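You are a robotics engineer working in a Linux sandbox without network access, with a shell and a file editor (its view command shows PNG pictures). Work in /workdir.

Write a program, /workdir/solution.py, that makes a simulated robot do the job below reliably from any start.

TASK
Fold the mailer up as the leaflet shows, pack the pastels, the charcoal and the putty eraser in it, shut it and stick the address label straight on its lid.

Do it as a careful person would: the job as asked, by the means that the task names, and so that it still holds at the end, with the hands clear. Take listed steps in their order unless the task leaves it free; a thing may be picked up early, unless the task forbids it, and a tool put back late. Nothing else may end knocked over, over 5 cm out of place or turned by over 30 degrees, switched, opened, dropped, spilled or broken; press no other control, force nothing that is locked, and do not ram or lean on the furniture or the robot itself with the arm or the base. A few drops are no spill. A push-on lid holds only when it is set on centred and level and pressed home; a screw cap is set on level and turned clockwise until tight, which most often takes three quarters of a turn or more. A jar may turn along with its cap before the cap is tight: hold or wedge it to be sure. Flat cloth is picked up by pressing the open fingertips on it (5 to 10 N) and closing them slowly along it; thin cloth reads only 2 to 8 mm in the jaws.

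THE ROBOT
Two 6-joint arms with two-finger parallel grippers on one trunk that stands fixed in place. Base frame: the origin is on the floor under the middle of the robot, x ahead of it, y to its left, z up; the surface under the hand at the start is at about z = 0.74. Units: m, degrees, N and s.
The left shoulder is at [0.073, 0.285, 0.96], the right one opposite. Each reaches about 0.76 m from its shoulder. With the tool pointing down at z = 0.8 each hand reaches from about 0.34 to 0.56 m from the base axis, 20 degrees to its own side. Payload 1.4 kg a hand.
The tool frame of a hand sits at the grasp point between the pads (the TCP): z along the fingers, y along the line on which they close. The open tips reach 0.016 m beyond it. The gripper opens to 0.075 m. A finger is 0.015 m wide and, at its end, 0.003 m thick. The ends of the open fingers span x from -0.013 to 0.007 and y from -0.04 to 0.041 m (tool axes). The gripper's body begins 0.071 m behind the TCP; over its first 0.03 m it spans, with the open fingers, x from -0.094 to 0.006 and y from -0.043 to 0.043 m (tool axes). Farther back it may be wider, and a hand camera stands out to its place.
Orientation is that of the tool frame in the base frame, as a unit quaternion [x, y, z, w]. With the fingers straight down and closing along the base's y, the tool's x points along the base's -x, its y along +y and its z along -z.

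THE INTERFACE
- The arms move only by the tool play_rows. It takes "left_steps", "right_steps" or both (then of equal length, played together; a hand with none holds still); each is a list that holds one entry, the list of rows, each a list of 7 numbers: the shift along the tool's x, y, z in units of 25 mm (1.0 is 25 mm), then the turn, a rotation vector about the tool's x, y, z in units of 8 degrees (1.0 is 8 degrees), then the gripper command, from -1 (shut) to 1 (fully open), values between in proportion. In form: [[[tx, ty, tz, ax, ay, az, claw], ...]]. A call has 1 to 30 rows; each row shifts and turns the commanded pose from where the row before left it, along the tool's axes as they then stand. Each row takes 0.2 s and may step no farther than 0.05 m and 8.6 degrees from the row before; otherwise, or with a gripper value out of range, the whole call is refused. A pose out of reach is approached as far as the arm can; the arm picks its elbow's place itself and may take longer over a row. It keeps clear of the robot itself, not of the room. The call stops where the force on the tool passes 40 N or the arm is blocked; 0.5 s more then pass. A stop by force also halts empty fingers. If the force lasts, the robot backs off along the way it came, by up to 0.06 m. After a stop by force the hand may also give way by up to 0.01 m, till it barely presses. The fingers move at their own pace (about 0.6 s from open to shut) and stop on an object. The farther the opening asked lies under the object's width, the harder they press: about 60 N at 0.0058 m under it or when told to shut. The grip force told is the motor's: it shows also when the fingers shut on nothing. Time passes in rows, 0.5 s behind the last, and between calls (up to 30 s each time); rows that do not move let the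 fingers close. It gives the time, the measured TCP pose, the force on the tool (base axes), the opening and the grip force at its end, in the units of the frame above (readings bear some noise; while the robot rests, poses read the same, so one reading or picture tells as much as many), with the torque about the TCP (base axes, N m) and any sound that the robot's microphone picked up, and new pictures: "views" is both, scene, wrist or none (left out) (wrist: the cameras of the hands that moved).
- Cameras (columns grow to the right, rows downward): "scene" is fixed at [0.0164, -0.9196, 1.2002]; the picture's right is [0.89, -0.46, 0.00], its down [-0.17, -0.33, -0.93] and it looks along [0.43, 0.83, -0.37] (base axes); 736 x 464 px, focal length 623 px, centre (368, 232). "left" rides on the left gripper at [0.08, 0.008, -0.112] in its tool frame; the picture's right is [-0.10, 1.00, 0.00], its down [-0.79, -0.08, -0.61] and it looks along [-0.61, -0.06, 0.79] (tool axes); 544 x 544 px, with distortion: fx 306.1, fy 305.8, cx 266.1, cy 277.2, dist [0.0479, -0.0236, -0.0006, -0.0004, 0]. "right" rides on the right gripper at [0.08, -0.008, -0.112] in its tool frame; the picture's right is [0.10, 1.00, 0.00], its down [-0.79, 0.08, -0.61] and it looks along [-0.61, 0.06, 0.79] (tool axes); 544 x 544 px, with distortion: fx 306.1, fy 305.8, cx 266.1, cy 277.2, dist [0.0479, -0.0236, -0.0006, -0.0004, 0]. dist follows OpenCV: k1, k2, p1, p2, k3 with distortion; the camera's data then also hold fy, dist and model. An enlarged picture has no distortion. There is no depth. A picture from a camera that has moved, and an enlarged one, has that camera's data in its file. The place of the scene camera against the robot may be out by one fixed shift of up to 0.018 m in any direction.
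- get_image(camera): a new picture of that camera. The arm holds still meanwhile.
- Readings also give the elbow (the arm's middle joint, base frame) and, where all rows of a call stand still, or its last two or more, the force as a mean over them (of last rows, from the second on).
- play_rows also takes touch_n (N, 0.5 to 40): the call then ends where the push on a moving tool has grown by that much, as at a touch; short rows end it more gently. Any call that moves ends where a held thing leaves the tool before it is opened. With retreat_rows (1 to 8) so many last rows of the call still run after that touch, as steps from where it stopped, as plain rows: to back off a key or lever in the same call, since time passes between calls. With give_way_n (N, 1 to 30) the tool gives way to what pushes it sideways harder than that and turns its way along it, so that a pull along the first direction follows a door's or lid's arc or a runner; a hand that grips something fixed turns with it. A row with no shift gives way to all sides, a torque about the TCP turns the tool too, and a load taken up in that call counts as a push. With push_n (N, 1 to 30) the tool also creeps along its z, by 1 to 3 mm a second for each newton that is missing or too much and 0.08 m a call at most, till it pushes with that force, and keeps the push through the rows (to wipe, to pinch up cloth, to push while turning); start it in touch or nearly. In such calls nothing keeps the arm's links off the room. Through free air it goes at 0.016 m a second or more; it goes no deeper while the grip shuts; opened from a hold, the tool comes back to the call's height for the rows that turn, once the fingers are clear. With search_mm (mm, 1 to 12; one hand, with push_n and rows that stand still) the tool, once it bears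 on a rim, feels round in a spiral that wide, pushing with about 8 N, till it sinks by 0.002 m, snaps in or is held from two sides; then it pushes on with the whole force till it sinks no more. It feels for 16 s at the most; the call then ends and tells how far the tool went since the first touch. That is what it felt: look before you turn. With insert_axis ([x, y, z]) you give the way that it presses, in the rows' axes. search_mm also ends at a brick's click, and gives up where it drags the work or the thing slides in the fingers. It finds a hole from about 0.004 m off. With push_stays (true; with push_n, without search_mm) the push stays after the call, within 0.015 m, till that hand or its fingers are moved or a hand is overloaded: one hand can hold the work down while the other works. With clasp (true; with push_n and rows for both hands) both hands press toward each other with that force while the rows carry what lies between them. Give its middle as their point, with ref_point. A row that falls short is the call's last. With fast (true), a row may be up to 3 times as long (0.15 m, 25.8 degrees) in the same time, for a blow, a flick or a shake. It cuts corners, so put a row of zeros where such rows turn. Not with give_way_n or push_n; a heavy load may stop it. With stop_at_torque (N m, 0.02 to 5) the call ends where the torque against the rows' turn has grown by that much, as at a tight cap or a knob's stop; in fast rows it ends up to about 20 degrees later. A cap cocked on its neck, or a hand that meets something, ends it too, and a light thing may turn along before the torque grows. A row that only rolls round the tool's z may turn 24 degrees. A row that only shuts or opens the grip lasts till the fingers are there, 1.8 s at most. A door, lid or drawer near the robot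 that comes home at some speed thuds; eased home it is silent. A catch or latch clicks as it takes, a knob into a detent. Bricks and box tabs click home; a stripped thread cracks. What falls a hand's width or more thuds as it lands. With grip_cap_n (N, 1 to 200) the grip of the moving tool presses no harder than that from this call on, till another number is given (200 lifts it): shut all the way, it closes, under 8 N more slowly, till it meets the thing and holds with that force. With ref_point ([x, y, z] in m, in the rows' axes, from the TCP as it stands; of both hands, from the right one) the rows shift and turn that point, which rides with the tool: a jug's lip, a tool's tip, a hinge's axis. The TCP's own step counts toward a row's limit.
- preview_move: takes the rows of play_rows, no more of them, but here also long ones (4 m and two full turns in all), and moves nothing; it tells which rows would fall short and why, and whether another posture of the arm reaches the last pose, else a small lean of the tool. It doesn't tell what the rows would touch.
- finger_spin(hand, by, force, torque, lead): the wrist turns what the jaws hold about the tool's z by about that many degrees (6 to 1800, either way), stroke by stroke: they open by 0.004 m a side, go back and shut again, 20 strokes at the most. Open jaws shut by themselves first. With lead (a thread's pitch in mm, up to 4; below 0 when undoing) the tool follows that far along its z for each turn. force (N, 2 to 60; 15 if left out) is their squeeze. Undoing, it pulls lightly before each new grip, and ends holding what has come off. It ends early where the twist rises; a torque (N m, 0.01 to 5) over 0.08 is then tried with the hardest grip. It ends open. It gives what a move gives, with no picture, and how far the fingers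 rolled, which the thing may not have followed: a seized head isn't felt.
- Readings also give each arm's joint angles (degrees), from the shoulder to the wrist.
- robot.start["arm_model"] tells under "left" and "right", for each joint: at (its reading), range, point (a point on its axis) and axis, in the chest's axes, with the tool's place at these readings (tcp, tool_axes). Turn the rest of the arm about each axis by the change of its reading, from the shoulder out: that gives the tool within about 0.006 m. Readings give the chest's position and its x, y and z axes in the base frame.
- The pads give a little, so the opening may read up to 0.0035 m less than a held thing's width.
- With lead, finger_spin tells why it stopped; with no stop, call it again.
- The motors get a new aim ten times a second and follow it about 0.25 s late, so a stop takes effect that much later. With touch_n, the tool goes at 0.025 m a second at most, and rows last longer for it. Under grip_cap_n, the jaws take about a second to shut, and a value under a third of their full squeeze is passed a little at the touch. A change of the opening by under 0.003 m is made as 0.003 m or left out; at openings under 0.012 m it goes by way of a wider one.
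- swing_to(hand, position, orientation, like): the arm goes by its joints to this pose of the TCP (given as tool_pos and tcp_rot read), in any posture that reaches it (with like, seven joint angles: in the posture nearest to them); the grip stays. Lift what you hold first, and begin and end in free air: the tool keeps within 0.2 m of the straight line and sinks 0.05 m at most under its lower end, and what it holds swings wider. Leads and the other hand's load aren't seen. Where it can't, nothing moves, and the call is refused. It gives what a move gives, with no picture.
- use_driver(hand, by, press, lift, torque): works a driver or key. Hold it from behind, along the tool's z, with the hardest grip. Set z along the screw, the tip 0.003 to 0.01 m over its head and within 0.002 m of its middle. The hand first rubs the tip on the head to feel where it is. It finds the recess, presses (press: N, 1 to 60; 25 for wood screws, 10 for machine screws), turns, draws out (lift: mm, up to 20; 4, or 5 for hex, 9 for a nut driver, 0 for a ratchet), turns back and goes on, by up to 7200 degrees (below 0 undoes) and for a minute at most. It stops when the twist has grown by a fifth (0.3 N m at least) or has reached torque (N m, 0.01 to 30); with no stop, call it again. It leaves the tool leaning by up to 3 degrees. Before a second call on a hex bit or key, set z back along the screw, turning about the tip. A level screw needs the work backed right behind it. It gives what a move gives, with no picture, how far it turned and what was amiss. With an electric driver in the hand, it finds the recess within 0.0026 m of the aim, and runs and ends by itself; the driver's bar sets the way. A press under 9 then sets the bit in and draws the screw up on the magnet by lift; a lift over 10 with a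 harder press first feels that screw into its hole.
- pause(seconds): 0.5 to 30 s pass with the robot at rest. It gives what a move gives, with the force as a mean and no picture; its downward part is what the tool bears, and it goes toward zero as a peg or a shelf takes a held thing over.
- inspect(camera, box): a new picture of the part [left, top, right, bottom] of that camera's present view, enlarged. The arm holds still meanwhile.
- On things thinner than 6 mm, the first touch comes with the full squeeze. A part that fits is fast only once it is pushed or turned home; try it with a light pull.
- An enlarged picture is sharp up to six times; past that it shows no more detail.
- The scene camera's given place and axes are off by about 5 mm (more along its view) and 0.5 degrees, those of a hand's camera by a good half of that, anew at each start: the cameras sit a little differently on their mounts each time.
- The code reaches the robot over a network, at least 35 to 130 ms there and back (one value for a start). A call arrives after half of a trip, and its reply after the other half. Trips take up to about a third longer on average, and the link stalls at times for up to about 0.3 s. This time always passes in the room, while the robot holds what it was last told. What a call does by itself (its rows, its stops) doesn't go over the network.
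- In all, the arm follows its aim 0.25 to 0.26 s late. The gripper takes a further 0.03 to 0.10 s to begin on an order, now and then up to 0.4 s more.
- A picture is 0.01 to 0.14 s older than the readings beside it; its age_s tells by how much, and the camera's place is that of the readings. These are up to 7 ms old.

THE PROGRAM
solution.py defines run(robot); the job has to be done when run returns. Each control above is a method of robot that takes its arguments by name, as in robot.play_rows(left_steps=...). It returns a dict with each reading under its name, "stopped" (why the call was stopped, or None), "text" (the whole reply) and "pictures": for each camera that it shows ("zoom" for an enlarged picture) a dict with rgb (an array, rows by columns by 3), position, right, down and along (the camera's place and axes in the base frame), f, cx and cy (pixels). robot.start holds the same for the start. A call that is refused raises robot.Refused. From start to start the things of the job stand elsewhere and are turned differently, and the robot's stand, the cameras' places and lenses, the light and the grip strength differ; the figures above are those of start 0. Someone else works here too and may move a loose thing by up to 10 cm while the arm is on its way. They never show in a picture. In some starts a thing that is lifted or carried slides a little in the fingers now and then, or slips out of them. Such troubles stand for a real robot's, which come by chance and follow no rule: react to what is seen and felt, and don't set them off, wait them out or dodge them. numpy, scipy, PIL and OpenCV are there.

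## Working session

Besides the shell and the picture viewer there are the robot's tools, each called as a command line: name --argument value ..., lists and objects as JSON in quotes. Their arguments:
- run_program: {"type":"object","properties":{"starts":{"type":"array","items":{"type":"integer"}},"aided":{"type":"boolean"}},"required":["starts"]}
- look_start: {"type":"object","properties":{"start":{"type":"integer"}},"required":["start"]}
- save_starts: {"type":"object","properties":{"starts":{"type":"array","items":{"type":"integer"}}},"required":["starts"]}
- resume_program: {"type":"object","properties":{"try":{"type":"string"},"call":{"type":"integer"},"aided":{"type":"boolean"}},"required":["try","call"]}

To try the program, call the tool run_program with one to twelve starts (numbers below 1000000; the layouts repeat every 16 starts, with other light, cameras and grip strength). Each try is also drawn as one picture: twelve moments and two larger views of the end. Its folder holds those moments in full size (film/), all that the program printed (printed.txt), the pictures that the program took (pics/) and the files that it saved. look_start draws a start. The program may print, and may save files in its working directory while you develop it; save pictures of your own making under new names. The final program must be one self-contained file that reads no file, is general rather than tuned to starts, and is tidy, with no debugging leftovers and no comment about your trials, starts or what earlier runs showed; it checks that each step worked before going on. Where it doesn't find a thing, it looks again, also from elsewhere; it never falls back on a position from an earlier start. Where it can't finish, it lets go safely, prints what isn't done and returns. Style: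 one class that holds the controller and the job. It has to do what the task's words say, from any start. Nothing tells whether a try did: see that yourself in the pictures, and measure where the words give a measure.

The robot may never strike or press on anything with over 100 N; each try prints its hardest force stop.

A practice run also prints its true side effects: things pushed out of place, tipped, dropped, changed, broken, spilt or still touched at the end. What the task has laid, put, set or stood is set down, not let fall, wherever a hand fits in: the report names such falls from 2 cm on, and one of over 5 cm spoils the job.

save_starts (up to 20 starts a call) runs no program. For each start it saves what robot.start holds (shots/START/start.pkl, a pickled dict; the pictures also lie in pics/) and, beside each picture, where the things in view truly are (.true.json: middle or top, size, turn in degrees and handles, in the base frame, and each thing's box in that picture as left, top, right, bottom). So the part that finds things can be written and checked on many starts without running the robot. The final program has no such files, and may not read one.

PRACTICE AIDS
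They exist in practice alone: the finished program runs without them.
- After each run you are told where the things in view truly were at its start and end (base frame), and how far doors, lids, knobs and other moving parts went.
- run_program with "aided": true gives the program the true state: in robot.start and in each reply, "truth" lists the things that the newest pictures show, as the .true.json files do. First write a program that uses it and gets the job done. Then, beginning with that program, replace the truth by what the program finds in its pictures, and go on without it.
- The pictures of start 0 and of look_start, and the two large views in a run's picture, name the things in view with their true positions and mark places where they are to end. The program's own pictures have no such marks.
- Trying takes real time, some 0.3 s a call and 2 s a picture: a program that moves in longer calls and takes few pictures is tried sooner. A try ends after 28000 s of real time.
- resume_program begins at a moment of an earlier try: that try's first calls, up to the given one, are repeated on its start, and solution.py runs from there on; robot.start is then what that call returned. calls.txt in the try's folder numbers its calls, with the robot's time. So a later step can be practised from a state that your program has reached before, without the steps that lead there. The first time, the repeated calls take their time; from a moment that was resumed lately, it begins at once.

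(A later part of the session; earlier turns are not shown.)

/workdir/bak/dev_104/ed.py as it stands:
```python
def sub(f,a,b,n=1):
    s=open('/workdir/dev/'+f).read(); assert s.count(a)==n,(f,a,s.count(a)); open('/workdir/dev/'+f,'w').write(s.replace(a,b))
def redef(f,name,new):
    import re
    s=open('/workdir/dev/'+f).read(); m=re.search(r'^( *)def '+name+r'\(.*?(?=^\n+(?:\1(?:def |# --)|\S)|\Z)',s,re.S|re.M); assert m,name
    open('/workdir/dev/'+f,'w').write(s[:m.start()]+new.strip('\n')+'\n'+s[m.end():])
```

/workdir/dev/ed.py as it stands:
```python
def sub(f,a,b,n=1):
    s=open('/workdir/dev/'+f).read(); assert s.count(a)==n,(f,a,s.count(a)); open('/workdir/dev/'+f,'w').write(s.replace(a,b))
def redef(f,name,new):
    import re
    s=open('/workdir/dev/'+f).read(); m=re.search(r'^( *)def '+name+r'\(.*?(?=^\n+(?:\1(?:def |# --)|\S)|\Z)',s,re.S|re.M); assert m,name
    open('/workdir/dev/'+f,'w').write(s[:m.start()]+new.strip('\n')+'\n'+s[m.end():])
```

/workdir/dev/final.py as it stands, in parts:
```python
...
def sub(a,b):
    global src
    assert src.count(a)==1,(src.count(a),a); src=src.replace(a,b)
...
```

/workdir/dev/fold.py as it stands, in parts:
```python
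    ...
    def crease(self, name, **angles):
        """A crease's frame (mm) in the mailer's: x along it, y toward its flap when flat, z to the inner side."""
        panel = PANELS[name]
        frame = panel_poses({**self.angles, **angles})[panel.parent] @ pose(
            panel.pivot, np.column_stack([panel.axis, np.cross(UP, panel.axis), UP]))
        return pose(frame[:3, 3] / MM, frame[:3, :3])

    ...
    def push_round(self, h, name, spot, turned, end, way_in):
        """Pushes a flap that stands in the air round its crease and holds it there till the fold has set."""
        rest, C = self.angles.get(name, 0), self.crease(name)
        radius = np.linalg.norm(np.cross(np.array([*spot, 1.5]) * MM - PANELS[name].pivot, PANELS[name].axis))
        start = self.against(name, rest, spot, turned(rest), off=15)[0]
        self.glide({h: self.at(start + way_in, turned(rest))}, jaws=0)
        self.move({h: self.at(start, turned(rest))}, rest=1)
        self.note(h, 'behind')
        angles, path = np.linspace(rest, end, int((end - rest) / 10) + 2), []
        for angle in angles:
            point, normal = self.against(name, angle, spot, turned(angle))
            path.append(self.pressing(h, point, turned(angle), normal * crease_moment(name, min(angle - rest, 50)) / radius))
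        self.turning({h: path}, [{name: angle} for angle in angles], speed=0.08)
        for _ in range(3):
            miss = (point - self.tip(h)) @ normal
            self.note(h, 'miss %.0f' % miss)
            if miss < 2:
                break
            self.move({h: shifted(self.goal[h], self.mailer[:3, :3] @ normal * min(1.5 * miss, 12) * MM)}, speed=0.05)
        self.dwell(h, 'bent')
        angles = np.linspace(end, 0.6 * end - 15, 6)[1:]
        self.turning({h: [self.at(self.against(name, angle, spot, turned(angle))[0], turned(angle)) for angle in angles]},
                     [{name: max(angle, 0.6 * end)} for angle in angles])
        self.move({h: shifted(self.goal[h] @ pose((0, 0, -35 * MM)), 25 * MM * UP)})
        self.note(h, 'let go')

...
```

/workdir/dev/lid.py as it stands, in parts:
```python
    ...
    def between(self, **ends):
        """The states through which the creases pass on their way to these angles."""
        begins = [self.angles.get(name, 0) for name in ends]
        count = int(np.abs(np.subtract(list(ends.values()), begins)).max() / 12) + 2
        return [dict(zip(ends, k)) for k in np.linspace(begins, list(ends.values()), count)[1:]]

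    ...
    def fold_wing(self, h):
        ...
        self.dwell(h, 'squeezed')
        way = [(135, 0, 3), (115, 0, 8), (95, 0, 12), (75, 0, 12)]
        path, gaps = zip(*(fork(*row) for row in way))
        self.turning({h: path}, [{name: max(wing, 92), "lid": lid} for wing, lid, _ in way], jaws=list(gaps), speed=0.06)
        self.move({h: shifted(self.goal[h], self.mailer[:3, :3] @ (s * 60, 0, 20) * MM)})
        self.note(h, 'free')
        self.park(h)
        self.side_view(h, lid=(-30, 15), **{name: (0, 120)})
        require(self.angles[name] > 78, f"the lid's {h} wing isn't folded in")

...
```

```bash
cd /workdir && python3 - <<'E'
exec(open('dev/ed.py').read())
sub('fold.py','rest, C = self.angles.get(name, 0), self.crease(name)','rest = self.angles[name]')
sub('lid.py','self.angles.get(name, 0)','self.angles[name]')
E
python3 dev/final.py && python3 -c "import solution" && cp solution.py bak/final_104.py
```

```text
1965 lines
```

run_program --starts '[49,51,54,55,57,59,61,64,66,69,74,76]' --aided false

```text
start 49: the program ran to its end; ended at 1471 s after 644 calls; force stops 0; side effects: none; picture: runs/104_start49/film.png
truly, at the start (base frame, m): mailer middle [0.401, 0.117, 0.741], turned -88.0 degrees; pastels middle [0.435, -0.28, 0.757], turned -111.0 degrees; mailer inside top [0.405, 0.117, 0.743], turned -88.0 degrees; charcoal middle [0.366, -0.25, 0.756], turned -117.0 degrees; putty eraser middle [0.304, -0.233, 0.756], turned -106.0 degrees; mailer front wall middle [0.307, 0.114, 0.741], turned to 0.0 degrees (shut 90.0, open 0.0); mailer left front ear middle [0.304, 0.235, 0.741], turned to -0.0 degrees (shut 90.0, open 0.0); mailer right front ear middle [0.313, -0.007, 0.741], turned to -0.0 degrees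 (shut 90.0, open 0.0); mailer left outer wall middle [0.396, 0.251, 0.741], turned to -0.0 degrees (shut 90.0, open 0.0); mailer right inner wall middle [0.409, -0.094, 0.741], turned to 0.0 degrees (shut 90.0, open 0.0); mailer right outer wall middle [0.406, -0.017, 0.741], turned to -0.0 degrees (shut 90.0, open 0.0); picking board middle [0.376, -0.254, 0.744], turned -114.0 degrees; mailer left wall top middle [0.395, 0.29, 0.741], turned to 0.0 degrees (shut 90.0, open 0.0); mailer back wall middle [0.496, 0.121, 0.741], turned to -0.0 degrees (shut 90.0, open 0.0); mailer right wall top middle [0.408, -0.055, 0.741], turned to 0.0 degrees (shut 90.0, open 0.0); mailer left back ear middle [0.49, 0.242, 0.741], turned to 0.0 degrees (shut 90.0, open 0.0)
truly, at the end (base frame, m): label middle [0.394, 0.037, 0.812], turned -102.0 degrees; label feeder middle [0.374, 0.48, 0.777], turned -90.0 degrees; picking board middle [0.376, -0.254, 0.744], turned -114.0 degrees; mailer left wall top middle [0.411, 0.135, 0.813], turned to 86.0 degrees (shut 90.0, open 0.0); mailer left outer wall middle [0.411, 0.138, 0.777], turned to 89.6 degrees (shut 90.0, open 0.0); mailer left inner wall middle [0.41, 0.131, 0.778], turned to 93.4 degrees (shut 90.0, open 0.0); mailer right wall top middle [0.367, -0.051, 0.813], turned to 90.2 degrees (shut 90.0, open 0.0); mailer front wall middle [0.331, 0.055, 0.777], turned to 89.4 degrees (shut 90.0, open 0.0); mailer lid middle [0.39, 0.042, 0.81], turned to 91.5 degrees (shut 90.0, open 0.0); mailer right outer wall middle [0.367, -0.054, 0.777], turned to 89.6 degrees (shut 90.0, open 0.0); mailer leaflet middle [0.629, -0.235, 0.873], turned -90.0 degrees; mailer right lid wing middle [0.371, -0.044, 0.784], turned to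 89.2 degrees (shut 90.0, open 0.0); mailer back wall middle [0.446, 0.029, 0.777], turned to 90.8 degrees (shut 90.0, open 0.0); folded orange t-shirt middle [0.372, 0.685, 0.771], turned -89.0 degrees; folded orange t-shirt middle [0.381, 0.678, 0.75], turned -91.0 degrees
truly, parts that move: mailer front wall turns from 90 (shut) to 0 (open) degrees: 0 at the start, 0 to 153.6 on the way, 89.4 at the end; mailer left front ear turns from 90 (shut) to 0 (open) degrees: -0 at the start, -53.5 to 150.5 on the way, 89.5 at the end; mailer right front ear turns from 90 (shut) to 0 (open) degrees: -0 at the start, -53.5 to 147.4 on the way, 89.5 at the end; mailer left outer wall turns from 90 (shut) to 0 (open) degrees: -0 at the start, -0.2 to 90.3 on the way, 89.6 at the end; mailer right inner wall turns from 90 (shut) to 0 (open) degrees: 0 at the start, 0 to 106.1 on the way, 89.2 at the end; mailer right outer wall turns from 90 (shut) to 0 (open) degrees: -0 at the start, -0 to 90.3 on the way, 89.6 at the end; mailer left wall top turns from 90 (shut) to 0 (open) degrees: 0 at the start, -0.5 to 96.4 on the way, 86 at the end; mailer back wall turns from 90 (shut) to 0 (open) degrees: -0 at the start, -0 to 144.4 on the way, 90.8 at the end
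Trouble: the fingers don't hold the charcoal
Trouble: the fingers don't hold the charcoal
The mailer is folded, packed, shut and labelled.

start 51: the program ran to its end; ended at 1391 s after 619 calls; force stops 0; side effects: none; picture: runs/104_start51/film.png
truly, at the start (base frame, m): mailer middle [0.345, 0.098, 0.741], turned -106.0 degrees; pastels middle [0.501, -0.347, 0.757], turned -96.0 degrees; mailer inside top [0.349, 0.097, 0.743], turned -106.0 degrees; charcoal middle [0.427, -0.336, 0.756], turned -102.0 degrees; putty eraser middle [0.362, -0.336, 0.756], turned -91.0 degrees; label middle [0.398, 0.43, 0.815], turned -90.0 degrees; mailer front wall middle [0.255, 0.124, 0.741], turned to 0.0 degrees (shut 90.0, open 0.0); mailer right outer wall middle [0.308, -0.031, 0.741], turned to -0.0 degrees (shut 90.0, open 0.0); mailer back wall middle [0.436, 0.071, 0.741], turned to -0.0 degrees (shut 90.0, open 0.0); mailer right front ear middle [0.222, 0.007, 0.741], turned to -0.0 degrees (shut 90.0, open 0.0); mailer right back ear middle [0.401, -0.045, 0.741], turned to 0.0 degrees (shut 90.0, open 0.0); mailer right wall top middle [0.297, -0.068, 0.741], turned to 0.0 degrees (shut 90.0, open 0.0); mailer left outer wall middle [0.383, 0.226, 0.741], turned to -0.0 degrees (shut 90.0, open 0.0); mailer left front ear middle [0.29, 0.24, 0.741], turned to -0.0 degrees (shut 90.0, open 0.0); mailer left back ear middle [0.469, 0.188, 0.741], turned to 0.0 degrees (shut 90.0, open 0.0); mailer right inner wall middle [0.286, -0.105, 0.741], turned to 0.0 degrees (shut 90.0, open 0.0)
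truly, at the end (base frame, m): label middle [0.386, 0.035, 0.812], turned -102.0 degrees; label feeder middle [0.424, 0.43, 0.777], turned -90.0 degrees; picking board middle [0.437, -0.337, 0.744], turned -99.0 degrees; mailer left wall top middle [0.406, 0.135, 0.813], turned to 82.1 degrees (shut 90.0, open 0.0); mailer left outer wall middle [0.406, 0.138, 0.777], turned to 89.7 degrees (shut 90.0, open 0.0); mailer left inner wall middle [0.405, 0.131, 0.778], turned to 97.2 degrees (shut 90.0, open 0.0); mailer right wall top middle [0.363, -0.051, 0.813], turned to 88.2 degrees (shut 90.0, open 0.0); mailer front wall middle [0.327, 0.055, 0.777], turned to 89.4 degrees (shut 90.0, open 0.0); mailer lid middle [0.385, 0.042, 0.81], turned to 91.4 degrees (shut 90.0, open 0.0); mailer tuck flap middle [0.329, 0.054, 0.776], turned to 88.2 degrees (shut 90.0, open 0.0); mailer right outer wall middle [0.362, -0.054, 0.777], turned to 89.6 degrees (shut 90.0, open 0.0); mailer right lid wing middle [0.366, -0.044, 0.784], turned to 89.2 degrees (shut 90.0, open 0.0); folded orange t-shirt middle [0.422, 0.635, 0.771], turned -89.0 degrees; folded orange t-shirt middle [0.431, 0.628, 0.75], turned -91.0 degrees; mailer back wall middle [0.441, 0.029, 0.777], turned to 90.9 degrees (shut 90.0, open 0.0); mailer leaflet middle [0.694, -0.281, 0.873], turned -93.0 degrees
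truly, parts that move: mailer front wall turns from 90 (shut) to 0 (open) degrees: 0 at the start, 0 to 154.2 on the way, 89.4 at the end; mailer right outer wall turns from 90 (shut) to 0 (open) degrees: -0 at the start, -0 to 90.3 on the way, 89.6 at the end; mailer back wall turns from 90 (shut) to 0 (open) degrees: -0 at the start, -0 to 144.5 on the way, 90.9 at the end; mailer right front ear turns from 90 (shut) to 0 (open) degrees: -0 at the start, -55.7 to 139.1 on the way, 89.5 at the end; mailer right back ear turns from 90 (shut) to 0 (open) degrees: 0 at the start, -19.3 to 147.3 on the way, 89.5 at the end; mailer right wall top turns from 90 (shut) to 0 (open) degrees: 0 at the start, -0.9 to 99.3 on the way, 88.2 at the end; mailer left outer wall turns from 90 (shut) to 0 (open) degrees: -0 at the start, -0.2 to 90 on the way, 89.7 at the end; mailer left front ear turns from 90 (shut) to 0 (open) degrees: -0 at the start, -55.7 to 153.2 on the way, 89.5 at the end
Trouble: the camera has lost the pastels
The mailer is folded, packed, shut and labelled.

start 54: the program ran to its end; ended at 1455 s after 622 calls; force stops 0; side effects: none; picture: runs/104_start54/film.png
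truly, at the start (base frame, m): mailer middle [0.304, 0.042, 0.741], turned -73.0 degrees; pastels middle [0.426, -0.358, 0.757], turned -91.0 degrees; mailer inside top [0.308, 0.043, 0.743], turned -73.0 degrees; charcoal middle [0.351, -0.353, 0.756], turned -97.0 degrees; putty eraser middle [0.286, -0.359, 0.756], turned -86.0 degrees; label middle [0.348, 0.43, 0.815], turned -90.0 degrees; mailer front wall middle [0.214, 0.014, 0.741], turned to 0.0 degrees (shut 90.0, open 0.0); mailer left outer wall middle [0.264, 0.17, 0.741], turned to -0.0 degrees (shut 90.0, open 0.0); picking board middle [0.361, -0.354, 0.744], turned -94.0 degrees; mailer left front ear middle [0.179, 0.13, 0.741], turned to -0.0 degrees (shut 90.0, open 0.0); mailer right inner wall middle [0.367, -0.16, 0.741], turned to 0.0 degrees (shut 90.0, open 0.0); mailer back wall middle [0.394, 0.07, 0.741], turned to -0.0 degrees (shut 90.0, open 0.0); mailer left wall top middle [0.252, 0.207, 0.741], turned to 0.0 degrees (shut 90.0, open 0.0); mailer right wall top middle [0.356, -0.123, 0.741], turned to 0.0 degrees (shut 90.0, open 0.0); mailer left back ear middle [0.357, 0.186, 0.741], turned to 0.0 degrees (shut 90.0, open 0.0); mailer right front ear middle [0.251, -0.102, 0.741], turned to -0.0 degrees (shut 90.0, open 0.0)
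truly, at the end (base frame, m): label middle [0.389, 0.033, 0.812], turned -102.0 degrees; label feeder middle [0.374, 0.43, 0.777], turned -90.0 degrees; picking board middle [0.361, -0.354, 0.744], turned -94.0 degrees; mailer left wall top middle [0.408, 0.133, 0.813], turned to 85.8 degrees (shut 90.0, open 0.0); mailer left inner wall middle [0.408, 0.13, 0.778], turned to 93.6 degrees (shut 90.0, open 0.0); mailer right wall top middle [0.368, -0.053, 0.813], turned to 90.1 degrees (shut 90.0, open 0.0); mailer front wall middle [0.33, 0.053, 0.777], turned to 89.4 degrees (shut 90.0, open 0.0); mailer lid middle [0.389, 0.04, 0.81], turned to 91.4 degrees (shut 90.0, open 0.0); mailer right outer wall middle [0.367, -0.056, 0.777], turned to 89.6 degrees (shut 90.0, open 0.0); mailer leaflet middle [0.629, -0.285, 0.873], turned -90.0 degrees; mailer right lid wing middle [0.371, -0.045, 0.784], turned to 89.2 degrees (shut 90.0, open 0.0); folded orange t-shirt middle [0.372, 0.635, 0.771], turned -89.0 degrees; folded orange t-shirt middle [0.381, 0.628, 0.75], turned -91.0 degrees; mailer back wall middle [0.445, 0.028, 0.777], turned to 90.9 degrees (shut 90.0, open 0.0)
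truly, parts that move: mailer front wall turns from 90 (shut) to 0 (open) degrees: 0 at the start, 0 to 154.4 on the way, 89.4 at the end; mailer left outer wall turns from 90 (shut) to 0 (open) degrees: -0 at the start, -0.8 to 90.3 on the way, 89.6 at the end; mailer left front ear turns from 90 (shut) to 0 (open) degrees: -0 at the start, -56.5 to 150.1 on the way, 89.5 at the end; mailer right inner wall turns from 90 (shut) to 0 (open) degrees: 0 at the start, 0 to 108.1 on the way, 89.3 at the end; mailer back wall turns from 90 (shut) to 0 (open) degrees: -0 at the start, -0.1 to 146 on the way, 90.9 at the end; mailer left wall top turns from 90 (shut) to 0 (open) degrees: 0 at the start, -0.3 to 95 on the way, 85.8 at the end; mailer right wall top turns from 90 (shut) to 0 (open) degrees: 0 at the start, -0.2 to 99.2 on the way, 90.1 at the end; mailer left back ear turns from 90 (shut) to 0 (open) degrees: 0 at the start, -10.4 to 140.5 on the way, 89.5 at the end
The mailer is folded, packed, shut and labelled.

start 55: the program ran to its end; ended at 1407 s after 603 calls; force stops 0; side effects: none; picture: runs/104_start55/film.png
truly, at the start (base frame, m): mailer middle [0.454, -0.063, 0.741], turned -57.0 degrees; pastels middle [0.541, -0.469, 0.757], turned -108.0 degrees; mailer inside top [0.458, -0.061, 0.743], turned -57.0 degrees; charcoal middle [0.471, -0.442, 0.756], turned -114.0 degrees; putty eraser middle [0.408, -0.429, 0.756], turned -103.0 degrees; label middle [0.448, 0.33, 0.815], turned -90.0 degrees; label feeder middle [0.474, 0.33, 0.777], turned -90.0 degrees; folded orange t-shirt middle [0.472, 0.535, 0.771], turned -89.0 degrees; folded orange t-shirt middle [0.481, 0.528, 0.75], turned -91.0 degrees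; mailer left inner wall middle [0.34, 0.115, 0.741], turned to 0.0 degrees (shut 90.0, open 0.0); picking board middle [0.48, -0.446, 0.744], turned -111.0 degrees; mailer left wall top middle [0.361, 0.083, 0.741], turned to 0.0 degrees (shut 90.0, open 0.0); mailer left back ear middle [0.467, 0.09, 0.741], turned to 0.0 degrees (shut 90.0, open 0.0); mailer left outer wall middle [0.382, 0.05, 0.741], turned to -0.0 degrees (shut 90.0, open 0.0); mailer left lid wing middle [0.551, 0.134, 0.741], turned to 0.0 degrees (shut 90.0, open 0.0); mailer left front ear middle [0.31, -0.011, 0.741], turned to -0.0 degrees (shut 90.0, open 0.0)
truly, at the end (base frame, m): mailer middle [0.384, 0.048, 0.741], turned -101.0 degrees; label middle [0.384, 0.039, 0.812], turned -101.0 degrees; label feeder middle [0.474, 0.33, 0.777], turned -90.0 degrees; mailer left wall top middle [0.403, 0.142, 0.813], turned to 88.3 degrees (shut 90.0, open 0.0); mailer left front ear middle [0.371, 0.148, 0.776], turned to 89.5 degrees (shut 90.0, open 0.0); mailer left outer wall middle [0.404, 0.145, 0.777], turned to 89.6 degrees (shut 90.0, open 0.0); picking board middle [0.48, -0.446, 0.744], turned -111.0 degrees; folded orange t-shirt middle [0.472, 0.535, 0.771], turned -89.0 degrees; mailer right wall top middle [0.365, -0.045, 0.813], turned to 86.7 degrees (shut 90.0, open 0.0); folded orange t-shirt middle [0.481, 0.528, 0.75], turned -91.0 degrees; mailer lid middle [0.385, 0.048, 0.81], turned to 91.5 degrees (shut 90.0, open 0.0); mailer front wall middle [0.326, 0.06, 0.777], turned to 89.4 degrees (shut 90.0, open 0.0); mailer tuck flap middle [0.329, 0.06, 0.776], turned to 88.1 degrees (shut 90.0, open 0.0); mailer right outer wall middle [0.364, -0.048, 0.777], turned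 to 89.6 degrees (shut 90.0, open 0.0); mailer right inner wall middle [0.366, -0.041, 0.778], turned to 92.7 degrees (shut 90.0, open 0.0); mailer right lid wing middle [0.368, -0.038, 0.784], turned to 89.2 degrees (shut 90.0, open 0.0)
truly, parts that move: mailer left inner wall turns from 90 (shut) to 0 (open) degrees: 0 at the start, 0 to 108.4 on the way, 91.2 at the end; mailer left wall top turns from 90 (shut) to 0 (open) degrees: 0 at the start, -0.2 to 99.2 on the way, 88.3 at the end; mailer left back ear turns from 90 (shut) to 0 (open) degrees: 0 at the start, -21.1 to 143.7 on the way, 89.5 at the end; mailer left outer wall turns from 90 (shut) to 0 (open) degrees: -0 at the start, -0 to 90.3 on the way, 89.6 at the end; mailer left lid wing turns from 90 (shut) to 0 (open) degrees: 0 at the start, 0 to 148.6 on the way, 89.2 at the end; mailer left front ear turns from 90 (shut) to 0 (open) degrees: -0 at the start, -54.1 to 140.2 on the way, 89.5 at the end; mailer right front ear turns from 90 (shut) to 0 (open) degrees: -0 at the start, -54.1 to 149.3 on the way, 89.5 at the end; mailer front wall turns from 90 (shut) to 0 (open) degrees: 0 at the start, 0 to 153.8 on the way, 89.4 at the end
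The mailer is folded, packed, shut and labelled.

start 57: the program ran to its end; ended at 1383 s after 576 calls; force stops 0; side effects: none; picture: runs/104_start57/film.png
truly, at the start (base frame, m): mailer middle [0.294, 0.007, 0.741], turned -96.0 degrees; pastels middle [0.463, -0.331, 0.757], turned -86.0 degrees; mailer inside top [0.298, 0.006, 0.743], turned -96.0 degrees; charcoal middle [0.388, -0.332, 0.756], turned -92.0 degrees; putty eraser middle [0.325, -0.344, 0.756], turned -81.0 degrees; label middle [0.348, 0.38, 0.815], turned -90.0 degrees; picking board middle [0.398, -0.332, 0.744], turned -89.0 degrees; mailer front wall middle [0.2, 0.016, 0.741], turned to -0.0 degrees (shut 90.0, open 0.0); mailer back wall middle [0.388, -0.003, 0.741], turned to -0.0 degrees (shut 90.0, open 0.0); mailer left outer wall middle [0.307, 0.14, 0.741], turned to -0.0 degrees (shut 90.0, open 0.0); mailer left front ear middle [0.213, 0.137, 0.741], turned to -0.0 degrees (shut 90.0, open 0.0); mailer right inner wall middle [0.272, -0.203, 0.741], turned to 0.0 degrees (shut 90.0, open 0.0); mailer right outer wall middle [0.28, -0.127, 0.741], turned to -0.0 degrees (shut 90.0, open 0.0); mailer right front ear middle [0.189, -0.105, 0.741], turned to -0.0 degrees (shut 90.0, open 0.0); mailer left back ear middle [0.398, 0.118, 0.741], turned to 0.0 degrees (shut 90.0, open 0.0); mailer left wall top middle [0.311, 0.179, 0.741], turned to 0.0 degrees (shut 90.0, open 0.0)
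truly, at the end (base frame, m): label middle [0.398, 0.043, 0.812], turned -103.0 degrees; label feeder middle [0.374, 0.38, 0.777], turned -90.0 degrees; picking board middle [0.399, -0.332, 0.744], turned -89.0 degrees; mailer left wall top middle [0.417, 0.14, 0.813], turned to 87.0 degrees (shut 90.0, open 0.0); mailer left inner wall middle [0.416, 0.136, 0.778], turned to 92.4 degrees (shut 90.0, open 0.0); folded orange t-shirt middle [0.372, 0.585, 0.771], turned -89.0 degrees; mailer right wall top middle [0.377, -0.046, 0.813], turned to 88.0 degrees (shut 90.0, open 0.0); folded orange t-shirt middle [0.381, 0.578, 0.75], turned -91.0 degrees; mailer front wall middle [0.339, 0.059, 0.777], turned to 89.4 degrees (shut 90.0, open 0.0); mailer lid middle [0.397, 0.047, 0.81], turned to 91.4 degrees (shut 90.0, open 0.0); mailer leaflet middle [0.635, -0.341, 0.873], turned -91.0 degrees; mailer right outer wall middle [0.376, -0.05, 0.777], turned to 89.6 degrees (shut 90.0, open 0.0); mailer right lid wing middle [0.38, -0.039, 0.784], turned to 89.2 degrees (shut 90.0, open 0.0); mailer back wall middle [0.454, 0.034, 0.777], turned to 90.9 degrees (shut 90.0, open 0.0)
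truly, parts that move: mailer front wall turns from 90 (shut) to 0 (open) degrees: -0 at the start, -0 to 153.6 on the way, 89.4 at the end; mailer back wall turns from 90 (shut) to 0 (open) degrees: -0 at the start, -0 to 146.6 on the way, 90.9 at the end; mailer left outer wall turns from 90 (shut) to 0 (open) degrees: -0 at the start, -0.4 to 90.2 on the way, 89.6 at the end; mailer left front ear turns from 90 (shut) to 0 (open) degrees: -0 at the start, -53.6 to 144.1 on the way, 89.5 at the end; mailer right inner wall turns from 90 (shut) to 0 (open) degrees: 0 at the start, 0 to 111.6 on the way, 91.4 at the end; mailer right outer wall turns from 90 (shut) to 0 (open) degrees: -0 at the start, -0 to 90.3 on the way, 89.6 at the end; mailer right front ear turns from 90 (shut) to 0 (open) degrees: -0 at the start, -53.6 to 139.9 on the way, 89.5 at the end; mailer left back ear turns from 90 (shut) to 0 (open) degrees: 0 at the start, -11.7 to 147 on the way, 89.5 at the end
The mailer is folded, packed, shut and labelled.

start 59: the program ran to its end; ended at 1379 s after 591 calls; force stops 0; side effects: none; picture: runs/104_start59/film.png
truly, at the start (base frame, m): mailer middle [0.353, 0.055, 0.741], turned -94.0 degrees; pastels middle [0.438, -0.364, 0.757], turned -88.0 degrees; mailer inside top [0.357, 0.055, 0.743], turned -94.0 degrees; charcoal middle [0.363, -0.362, 0.756], turned -94.0 degrees; putty eraser middle [0.299, -0.371, 0.756], turned -83.0 degrees; label middle [0.398, 0.38, 0.815], turned -90.0 degrees; mailer right inner wall middle [0.339, -0.155, 0.741], turned to 0.0 degrees (shut 90.0, open 0.0); label feeder middle [0.424, 0.38, 0.777], turned -90.0 degrees; mailer right wall top middle [0.342, -0.117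, 0.741], turned to 0.0 degrees (shut 90.0, open 0.0); picking board middle [0.373, -0.362, 0.744], turned -91.0 degrees; mailer right outer wall middle [0.344, -0.078, 0.741], turned to -0.0 degrees (shut 90.0, open 0.0); mailer left inner wall middle [0.367, 0.266, 0.741], turned to 0.0 degrees (shut 90.0, open 0.0); mailer right front ear middle [0.252, -0.06, 0.741], turned to -0.0 degrees (shut 90.0, open 0.0); folded orange t-shirt middle [0.422, 0.585, 0.771], turned -89.0 degrees; mailer right back ear middle [0.438, -0.072, 0.741], turned to 0.0 degrees (shut 90.0, open 0.0); mailer left wall top middle [0.364, 0.228, 0.741], turned to 0.0 degrees (shut 90.0, open 0.0)
truly, at the end (base frame, m): label middle [0.387, 0.049, 0.812], turned -103.0 degrees; label feeder middle [0.424, 0.38, 0.777], turned -90.0 degrees; picking board middle [0.373, -0.362, 0.744], turned -91.0 degrees; mailer left wall top middle [0.404, 0.142, 0.813], turned to 86.7 degrees (shut 90.0, open 0.0); mailer left inner wall middle [0.404, 0.138, 0.778], turned to 92.7 degrees (shut 90.0, open 0.0); folded orange t-shirt middle [0.422, 0.585, 0.771], turned -89.0 degrees; mailer right wall top middle [0.365, -0.044, 0.813], turned to 89.4 degrees (shut 90.0, open 0.0); mailer lid middle [0.385, 0.049, 0.81], turned to 91.4 degrees (shut 90.0, open 0.0); mailer front wall middle [0.327, 0.061, 0.777], turned to 89.4 degrees (shut 90.0, open 0.0); folded orange t-shirt middle [0.431, 0.578, 0.75], turned -91.0 degrees; mailer right outer wall middle [0.364, -0.047, 0.777], turned to 89.6 degrees (shut 90.0, open 0.0); mailer right lid wing middle [0.368, -0.037, 0.784], turned to 89.2 degrees (shut 90.0, open 0.0); mailer back wall middle [0.442, 0.037, 0.777], turned to 90.9 degrees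 (shut 90.0, open 0.0); mailer leaflet middle [0.679, -0.335, 0.873], turned -90.0 degrees
truly, parts that move: mailer right inner wall turns from 90 (shut) to 0 (open) degrees: 0 at the start, 0 to 110.7 on the way, 90 at the end; mailer right wall top turns from 90 (shut) to 0 (open) degrees: 0 at the start, -0.1 to 99.3 on the way, 89.4 at the end; mailer right outer wall turns from 90 (shut) to 0 (open) degrees: -0 at the start, -0 to 90.3 on the way, 89.6 at the end; mailer left inner wall turns from 90 (shut) to 0 (open) degrees: 0 at the start, 0 to 111.6 on the way, 92.7 at the end; mailer right front ear turns from 90 (shut) to 0 (open) degrees: -0 at the start, -49.8 to 142.1 on the way, 89.5 at the end; mailer right back ear turns from 90 (shut) to 0 (open) degrees: 0 at the start, -25.7 to 138.6 on the way, 89.5 at the end; mailer left wall top turns from 90 (shut) to 0 (open) degrees: 0 at the start, -0.9 to 98.6 on the way, 86.7 at the end; mailer left outer wall turns from 90 (shut) to 0 (open) degrees: 0 at the start, -0.1 to 90.3 on the way, 89.6 at the end
Trouble: the camera has lost the putty eraser
The mailer is folded, packed, shut and labelled.

start 61: the program ran to its end; ended at 1623 s after 701 calls; force stops 1, the hardest at 44 N; side effects: none; picture: runs/104_start61/film.png
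truly, at the start (base frame, m): mailer middle [0.376, 0.023, 0.741], turned -99.0 degrees; pastels middle [0.502, -0.299, 0.757], turned -73.0 degrees; mailer inside top [0.38, 0.023, 0.743], turned -99.0 degrees; charcoal middle [0.429, -0.317, 0.756], turned -79.0 degrees; putty eraser middle [0.369, -0.342, 0.756], turned -68.0 degrees; label middle [0.398, 0.38, 0.815], turned -90.0 degrees; mailer front wall middle [0.283, 0.038, 0.741], turned to 0.0 degrees (shut 90.0, open 0.0); mailer right front ear middle [0.265, -0.082, 0.741], turned to -0.0 degrees (shut 90.0, open 0.0); mailer left front ear middle [0.303, 0.158, 0.741], turned to -0.0 degrees (shut 90.0, open 0.0); mailer right inner wall middle [0.343, -0.185, 0.741], turned to 0.0 degrees (shut 90.0, open 0.0); mailer right wall top middle [0.349, -0.147, 0.741], turned to 0.0 degrees (shut 90.0, open 0.0); mailer right outer wall middle [0.355, -0.109, 0.741], turned to -0.0 degrees (shut 90.0, open 0.0); mailer left outer wall middle [0.397, 0.156, 0.741], turned to -0.0 degrees (shut 90.0, open 0.0); picking board middle [0.439, -0.315, 0.744], turned -76.0 degrees; mailer right back ear middle [0.449, -0.111, 0.741], turned to 0.0 degrees (shut 90.0, open 0.0); mailer back wall middle [0.469, 0.008, 0.741], turned to -0.0 degrees (shut 90.0, open 0.0)
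truly, at the end (base frame, m): label middle [0.374, 0.039, 0.812], turned -103.0 degrees; label feeder middle [0.424, 0.38, 0.777], turned -90.0 degrees; picking board middle [0.439, -0.315, 0.744], turned -76.0 degrees; mailer left wall top middle [0.398, 0.14, 0.813], turned to 87.7 degrees (shut 90.0, open 0.0); mailer left inner wall middle [0.397, 0.136, 0.778], turned to 91.8 degrees (shut 90.0, open 0.0); folded orange t-shirt middle [0.422, 0.585, 0.771], turned -89.0 degrees; mailer right wall top middle [0.355, -0.045, 0.813], turned to 89.1 degrees (shut 90.0, open 0.0); mailer lid middle [0.377, 0.047, 0.81], turned to 91.5 degrees (shut 90.0, open 0.0); mailer front wall middle [0.319, 0.061, 0.777], turned to 89.4 degrees (shut 90.0, open 0.0); folded orange t-shirt middle [0.431, 0.578, 0.75], turned -91.0 degrees; mailer right outer wall middle [0.354, -0.049, 0.777], turned to 89.6 degrees (shut 90.0, open 0.0); mailer back wall middle [0.433, 0.034, 0.777], turned to 90.9 degrees (shut 90.0, open 0.0); mailer leaflet middle [0.692, -0.337, 0.873], turned -93.0 degrees
truly, parts that move: mailer front wall turns from 90 (shut) to 0 (open) degrees: 0 at the start, 0 to 154.5 on the way, 89.4 at the end; mailer right front ear turns from 90 (shut) to 0 (open) degrees: -0 at the start, -56.5 to 144.5 on the way, 89.5 at the end; mailer left front ear turns from 90 (shut) to 0 (open) degrees: -0 at the start, -56.5 to 150.1 on the way, 89.5 at the end; mailer right inner wall turns from 90 (shut) to 0 (open) degrees: 0 at the start, 0 to 110.9 on the way, 90.3 at the end; mailer right wall top turns from 90 (shut) to 0 (open) degrees: 0 at the start, 0 to 99.1 on the way, 89.1 at the end; mailer right outer wall turns from 90 (shut) to 0 (open) degrees: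 -0 at the start, -0 to 90.3 on the way, 89.6 at the end; mailer left outer wall turns from 90 (shut) to 0 (open) degrees: -0 at the start, -0.6 to 90.3 on the way, 89.6 at the end; mailer right back ear turns from 90 (shut) to 0 (open) degrees: 0 at the start, -35.5 to 146.6 on the way, 89.5 at the end
Trouble: stopped in row 1 (left hand): the force on the tool passed its limit at 44 N (the readings are from after the stop); the commanded pose is now the measured one
Trouble: the lid's right wing isn't folded in
Trouble: the tuck flap doesn't go in
Trouble: the right hand can't reach [ 0.253 -0.069  0.828]
Trouble: the right hand can't reach [ 0.269 -0.076  0.85 ]
Trouble: the right hand can't reach [ 0.268 -0.078  0.852]
Trouble: the right hand can't reach [ 0.269 -0.08   0.856]
The mailer is folded, packed, shut and labelled.

start 64: the program ran to its end; ended at 1366 s after 602 calls; force stops 0; side effects: none; picture: runs/104_start64/film.png
truly, at the start (base frame, m): mailer middle [0.307, -0.049, 0.741], turned -68.0 degrees; pastels middle [0.428, -0.384, 0.757], turned -81.0 degrees; mailer inside top [0.311, -0.048, 0.743], turned -68.0 degrees; charcoal middle [0.354, -0.392, 0.756], turned -87.0 degrees; putty eraser middle [0.291, -0.409, 0.756], turned -76.0 degrees; label middle [0.348, 0.33, 0.815], turned -90.0 degrees; mailer left outer wall middle [0.257, 0.075, 0.741], turned to -0.0 degrees (shut 90.0, open 0.0); mailer front wall middle [0.22, -0.084, 0.741], turned to 0.0 degrees (shut 90.0, open 0.0); mailer left front ear middle [0.175, 0.029, 0.741], turned to -0.0 degrees (shut 90.0, open 0.0); mailer left wall top middle [0.243, 0.111, 0.741], turned to 0.0 degrees (shut 90.0, open 0.0); mailer back wall middle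 [0.395, -0.014, 0.741], turned to -0.0 degrees (shut 90.0, open 0.0); mailer left back ear middle [0.348, 0.098, 0.741], turned to 0.0 degrees (shut 90.0, open 0.0); mailer left inner wall middle [0.229, 0.147, 0.741], turned to 0.0 degrees (shut 90.0, open 0.0); mailer right outer wall middle [0.357, -0.174, 0.741], turned to -0.0 degrees (shut 90.0, open 0.0); mailer right front ear middle [0.266, -0.197, 0.741], turned to -0.0 degrees (shut 90.0, open 0.0); mailer right back ear middle [0.439, -0.127, 0.741], turned to 0.0 degrees (shut 90.0, open 0.0)
truly, at the end (base frame, m): mailer middle [0.388, 0.042, 0.741], turned -103.0 degrees; label middle [0.389, 0.034, 0.812], turned -102.0 degrees; label feeder middle [0.374, 0.33, 0.777], turned -90.0 degrees; picking board middle [0.364, -0.391, 0.744], turned -84.0 degrees; mailer left wall top middle [0.409, 0.135, 0.813], turned to 89.8 degrees (shut 90.0, open 0.0); folded orange t-shirt middle [0.372, 0.535, 0.771], turned -89.0 degrees; mailer left outer wall middle [0.41, 0.138, 0.777], turned to 89.6 degrees (shut 90.0, open 0.0); mailer left lid wing middle [0.409, 0.127, 0.784], turned to 89.2 degrees (shut 90.0, open 0.0); mailer left inner wall middle [0.408, 0.131, 0.778], turned to 89.6 degrees (shut 90.0, open 0.0); folded orange t-shirt middle [0.381, 0.528, 0.75], turned -91.0 degrees; mailer right wall top middle [0.368, -0.051, 0.813], turned to 85.5 degrees (shut 90.0, open 0.0); mailer front wall middle [0.331, 0.055, 0.777], turned to 89.4 degrees (shut 90.0, open 0.0); mailer lid middle [0.389, 0.042, 0.81], turned to 91.4 degrees (shut 90.0, open 0.0); mailer right outer wall middle [0.367, -0.054, 0.777], turned to 89.6 degrees (shut 90.0, open 0.0); mailer right lid wing middle [0.371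, -0.043, 0.784], turned to 89.2 degrees (shut 90.0, open 0.0); mailer leaflet middle [0.642, -0.381, 0.873], turned -93.0 degrees
truly, parts that move: mailer left outer wall turns from 90 (shut) to 0 (open) degrees: -0 at the start, -0 to 90.3 on the way, 89.6 at the end; mailer front wall turns from 90 (shut) to 0 (open) degrees: 0 at the start, 0 to 155.3 on the way, 89.4 at the end; mailer left front ear turns from 90 (shut) to 0 (open) degrees: -0 at the start, -59.2 to 144.6 on the way, 89.5 at the end; mailer left wall top turns from 90 (shut) to 0 (open) degrees: 0 at the start, -0.6 to 98.9 on the way, 89.8 at the end; mailer back wall turns from 90 (shut) to 0 (open) degrees: -0 at the start, -0 to 146.1 on the way, 90.9 at the end; mailer left back ear turns from 90 (shut) to 0 (open) degrees: 0 at the start, -23.4 to 141.5 on the way, 89.5 at the end; mailer left inner wall turns from 90 (shut) to 0 (open) degrees: 0 at the start, 0 to 107.9 on the way, 89.6 at the end; mailer right outer wall turns from 90 (shut) to 0 (open) degrees: -0 at the start, -0.2 to 90.2 on the way, 89.6 at the end
The mailer is folded, packed, shut and labelled.

start 66: the program ran to its end; ended at 1347 s after 585 calls; force stops 0; side effects: none; picture: runs/104_start66/film.png
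truly, at the start (base frame, m): mailer middle [0.336, -0.048, 0.741], turned -62.0 degrees; pastels middle [0.386, -0.415, 0.757], turned -84.0 degrees; mailer inside top [0.34, -0.046, 0.743], turned -62.0 degrees; charcoal middle [0.311, -0.418, 0.756], turned -90.0 degrees; putty eraser middle [0.248, -0.431, 0.756], turned -79.0 degrees; label middle [0.348, 0.28, 0.815], turned -90.0 degrees; picking board middle [0.321, -0.418, 0.744], turned -87.0 degrees; mailer front wall middle [0.253, -0.093, 0.741], turned to 0.0 degrees (shut 90.0, open 0.0); mailer left front ear middle [0.197, 0.015, 0.741], turned to -0.0 degrees (shut 90.0, open 0.0); mailer left outer wall middle [0.273, 0.07, 0.741], turned to -0.0 degrees (shut 90.0, open 0.0); mailer left wall top middle [0.254, 0.104, 0.741], turned to 0.0 degrees (shut 90.0, open 0.0); mailer back wall middle [0.42, -0.003, 0.741], turned to -0.0 degrees (shut 90.0, open 0.0); mailer right inner wall middle [0.436, -0.234, 0.741], turned to 0.0 degrees (shut 90.0, open 0.0); mailer left back ear middle [0.361, 0.103, 0.741], turned to 0.0 degrees (shut 90.0, open 0.0); mailer right front ear middle [0.312, -0.199, 0.741], turned to -0.0 degrees (shut 90.0, open 0.0); mailer left inner wall middle [0.236, 0.138, 0.741], turned to 0.0 degrees (shut 90.0, open 0.0)
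truly, at the end (base frame, m): mailer middle [0.38, 0.049, 0.741], turned -101.0 degrees; label middle [0.381, 0.044, 0.812], turned -103.0 degrees; label feeder middle [0.374, 0.28, 0.777], turned -90.0 degrees; picking board middle [0.32, -0.418, 0.744], turned -87.0 degrees; folded orange t-shirt middle [0.372, 0.485, 0.771], turned -89.0 degrees; mailer left wall top middle [0.399, 0.142, 0.813], turned to 88.0 degrees (shut 90.0, open 0.0); folded orange t-shirt middle [0.381, 0.478, 0.75], turned -91.0 degrees; mailer left front ear middle [0.367, 0.148, 0.776], turned to 89.5 degrees (shut 90.0, open 0.0); mailer left outer wall middle [0.4, 0.145, 0.777], turned to 89.6 degrees (shut 90.0, open 0.0); mailer left lid wing middle [0.399, 0.134, 0.784], turned to 89.2 degrees (shut 90.0, open 0.0); mailer left inner wall middle [0.399, 0.138, 0.778], turned to 91.4 degrees (shut 90.0, open 0.0); mailer right wall top middle [0.362, -0.045, 0.813], turned to 86.5 degrees (shut 90.0, open 0.0); mailer lid middle [0.381, 0.049, 0.81], turned to 91.5 degrees (shut 90.0, open 0.0); mailer front wall middle [0.322, 0.06, 0.777], turned to 89.4 degrees (shut 90.0, open 0.0); mailer leaflet middle [0.629, -0.435, 0.873], turned -90.0 degrees; mailer right outer wall middle [0.361, -0.048, 0.777], turned to 89.6 degrees (shut 90.0, open 0.0)
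truly, parts that move: mailer front wall turns from 90 (shut) to 0 (open) degrees: 0 at the start, 0 to 152.6 on the way, 89.4 at the end; mailer left front ear turns from 90 (shut) to 0 (open) degrees: -0 at the start, -50 to 139.5 on the way, 89.5 at the end; mailer left outer wall turns from 90 (shut) to 0 (open) degrees: -0 at the start, -0 to 90.3 on the way, 89.6 at the end; mailer left wall top turns from 90 (shut) to 0 (open) degrees: 0 at the start, -0.7 to 99.1 on the way, 88 at the end; mailer back wall turns from 90 (shut) to 0 (open) degrees: -0 at the start, -0 to 144 on the way, 90.8 at the end; mailer right inner wall turns from 90 (shut) to 0 (open) degrees: 0 at the start, 0 to 110.4 on the way, 92.9 at the end; mailer left back ear turns from 90 (shut) to 0 (open) degrees: 0 at the start, -18.1 to 138.7 on the way, 89.5 at the end; mailer right front ear turns from 90 (shut) to 0 (open) degrees: -0 at the start, -50 to 149.4 on the way, 89.5 at the end
The mailer is folded, packed, shut and labelled.

start 69: the program ran to its end; ended at 1403 s after 594 calls; force stops 0; side effects: none; picture: runs/104_start69/film.png
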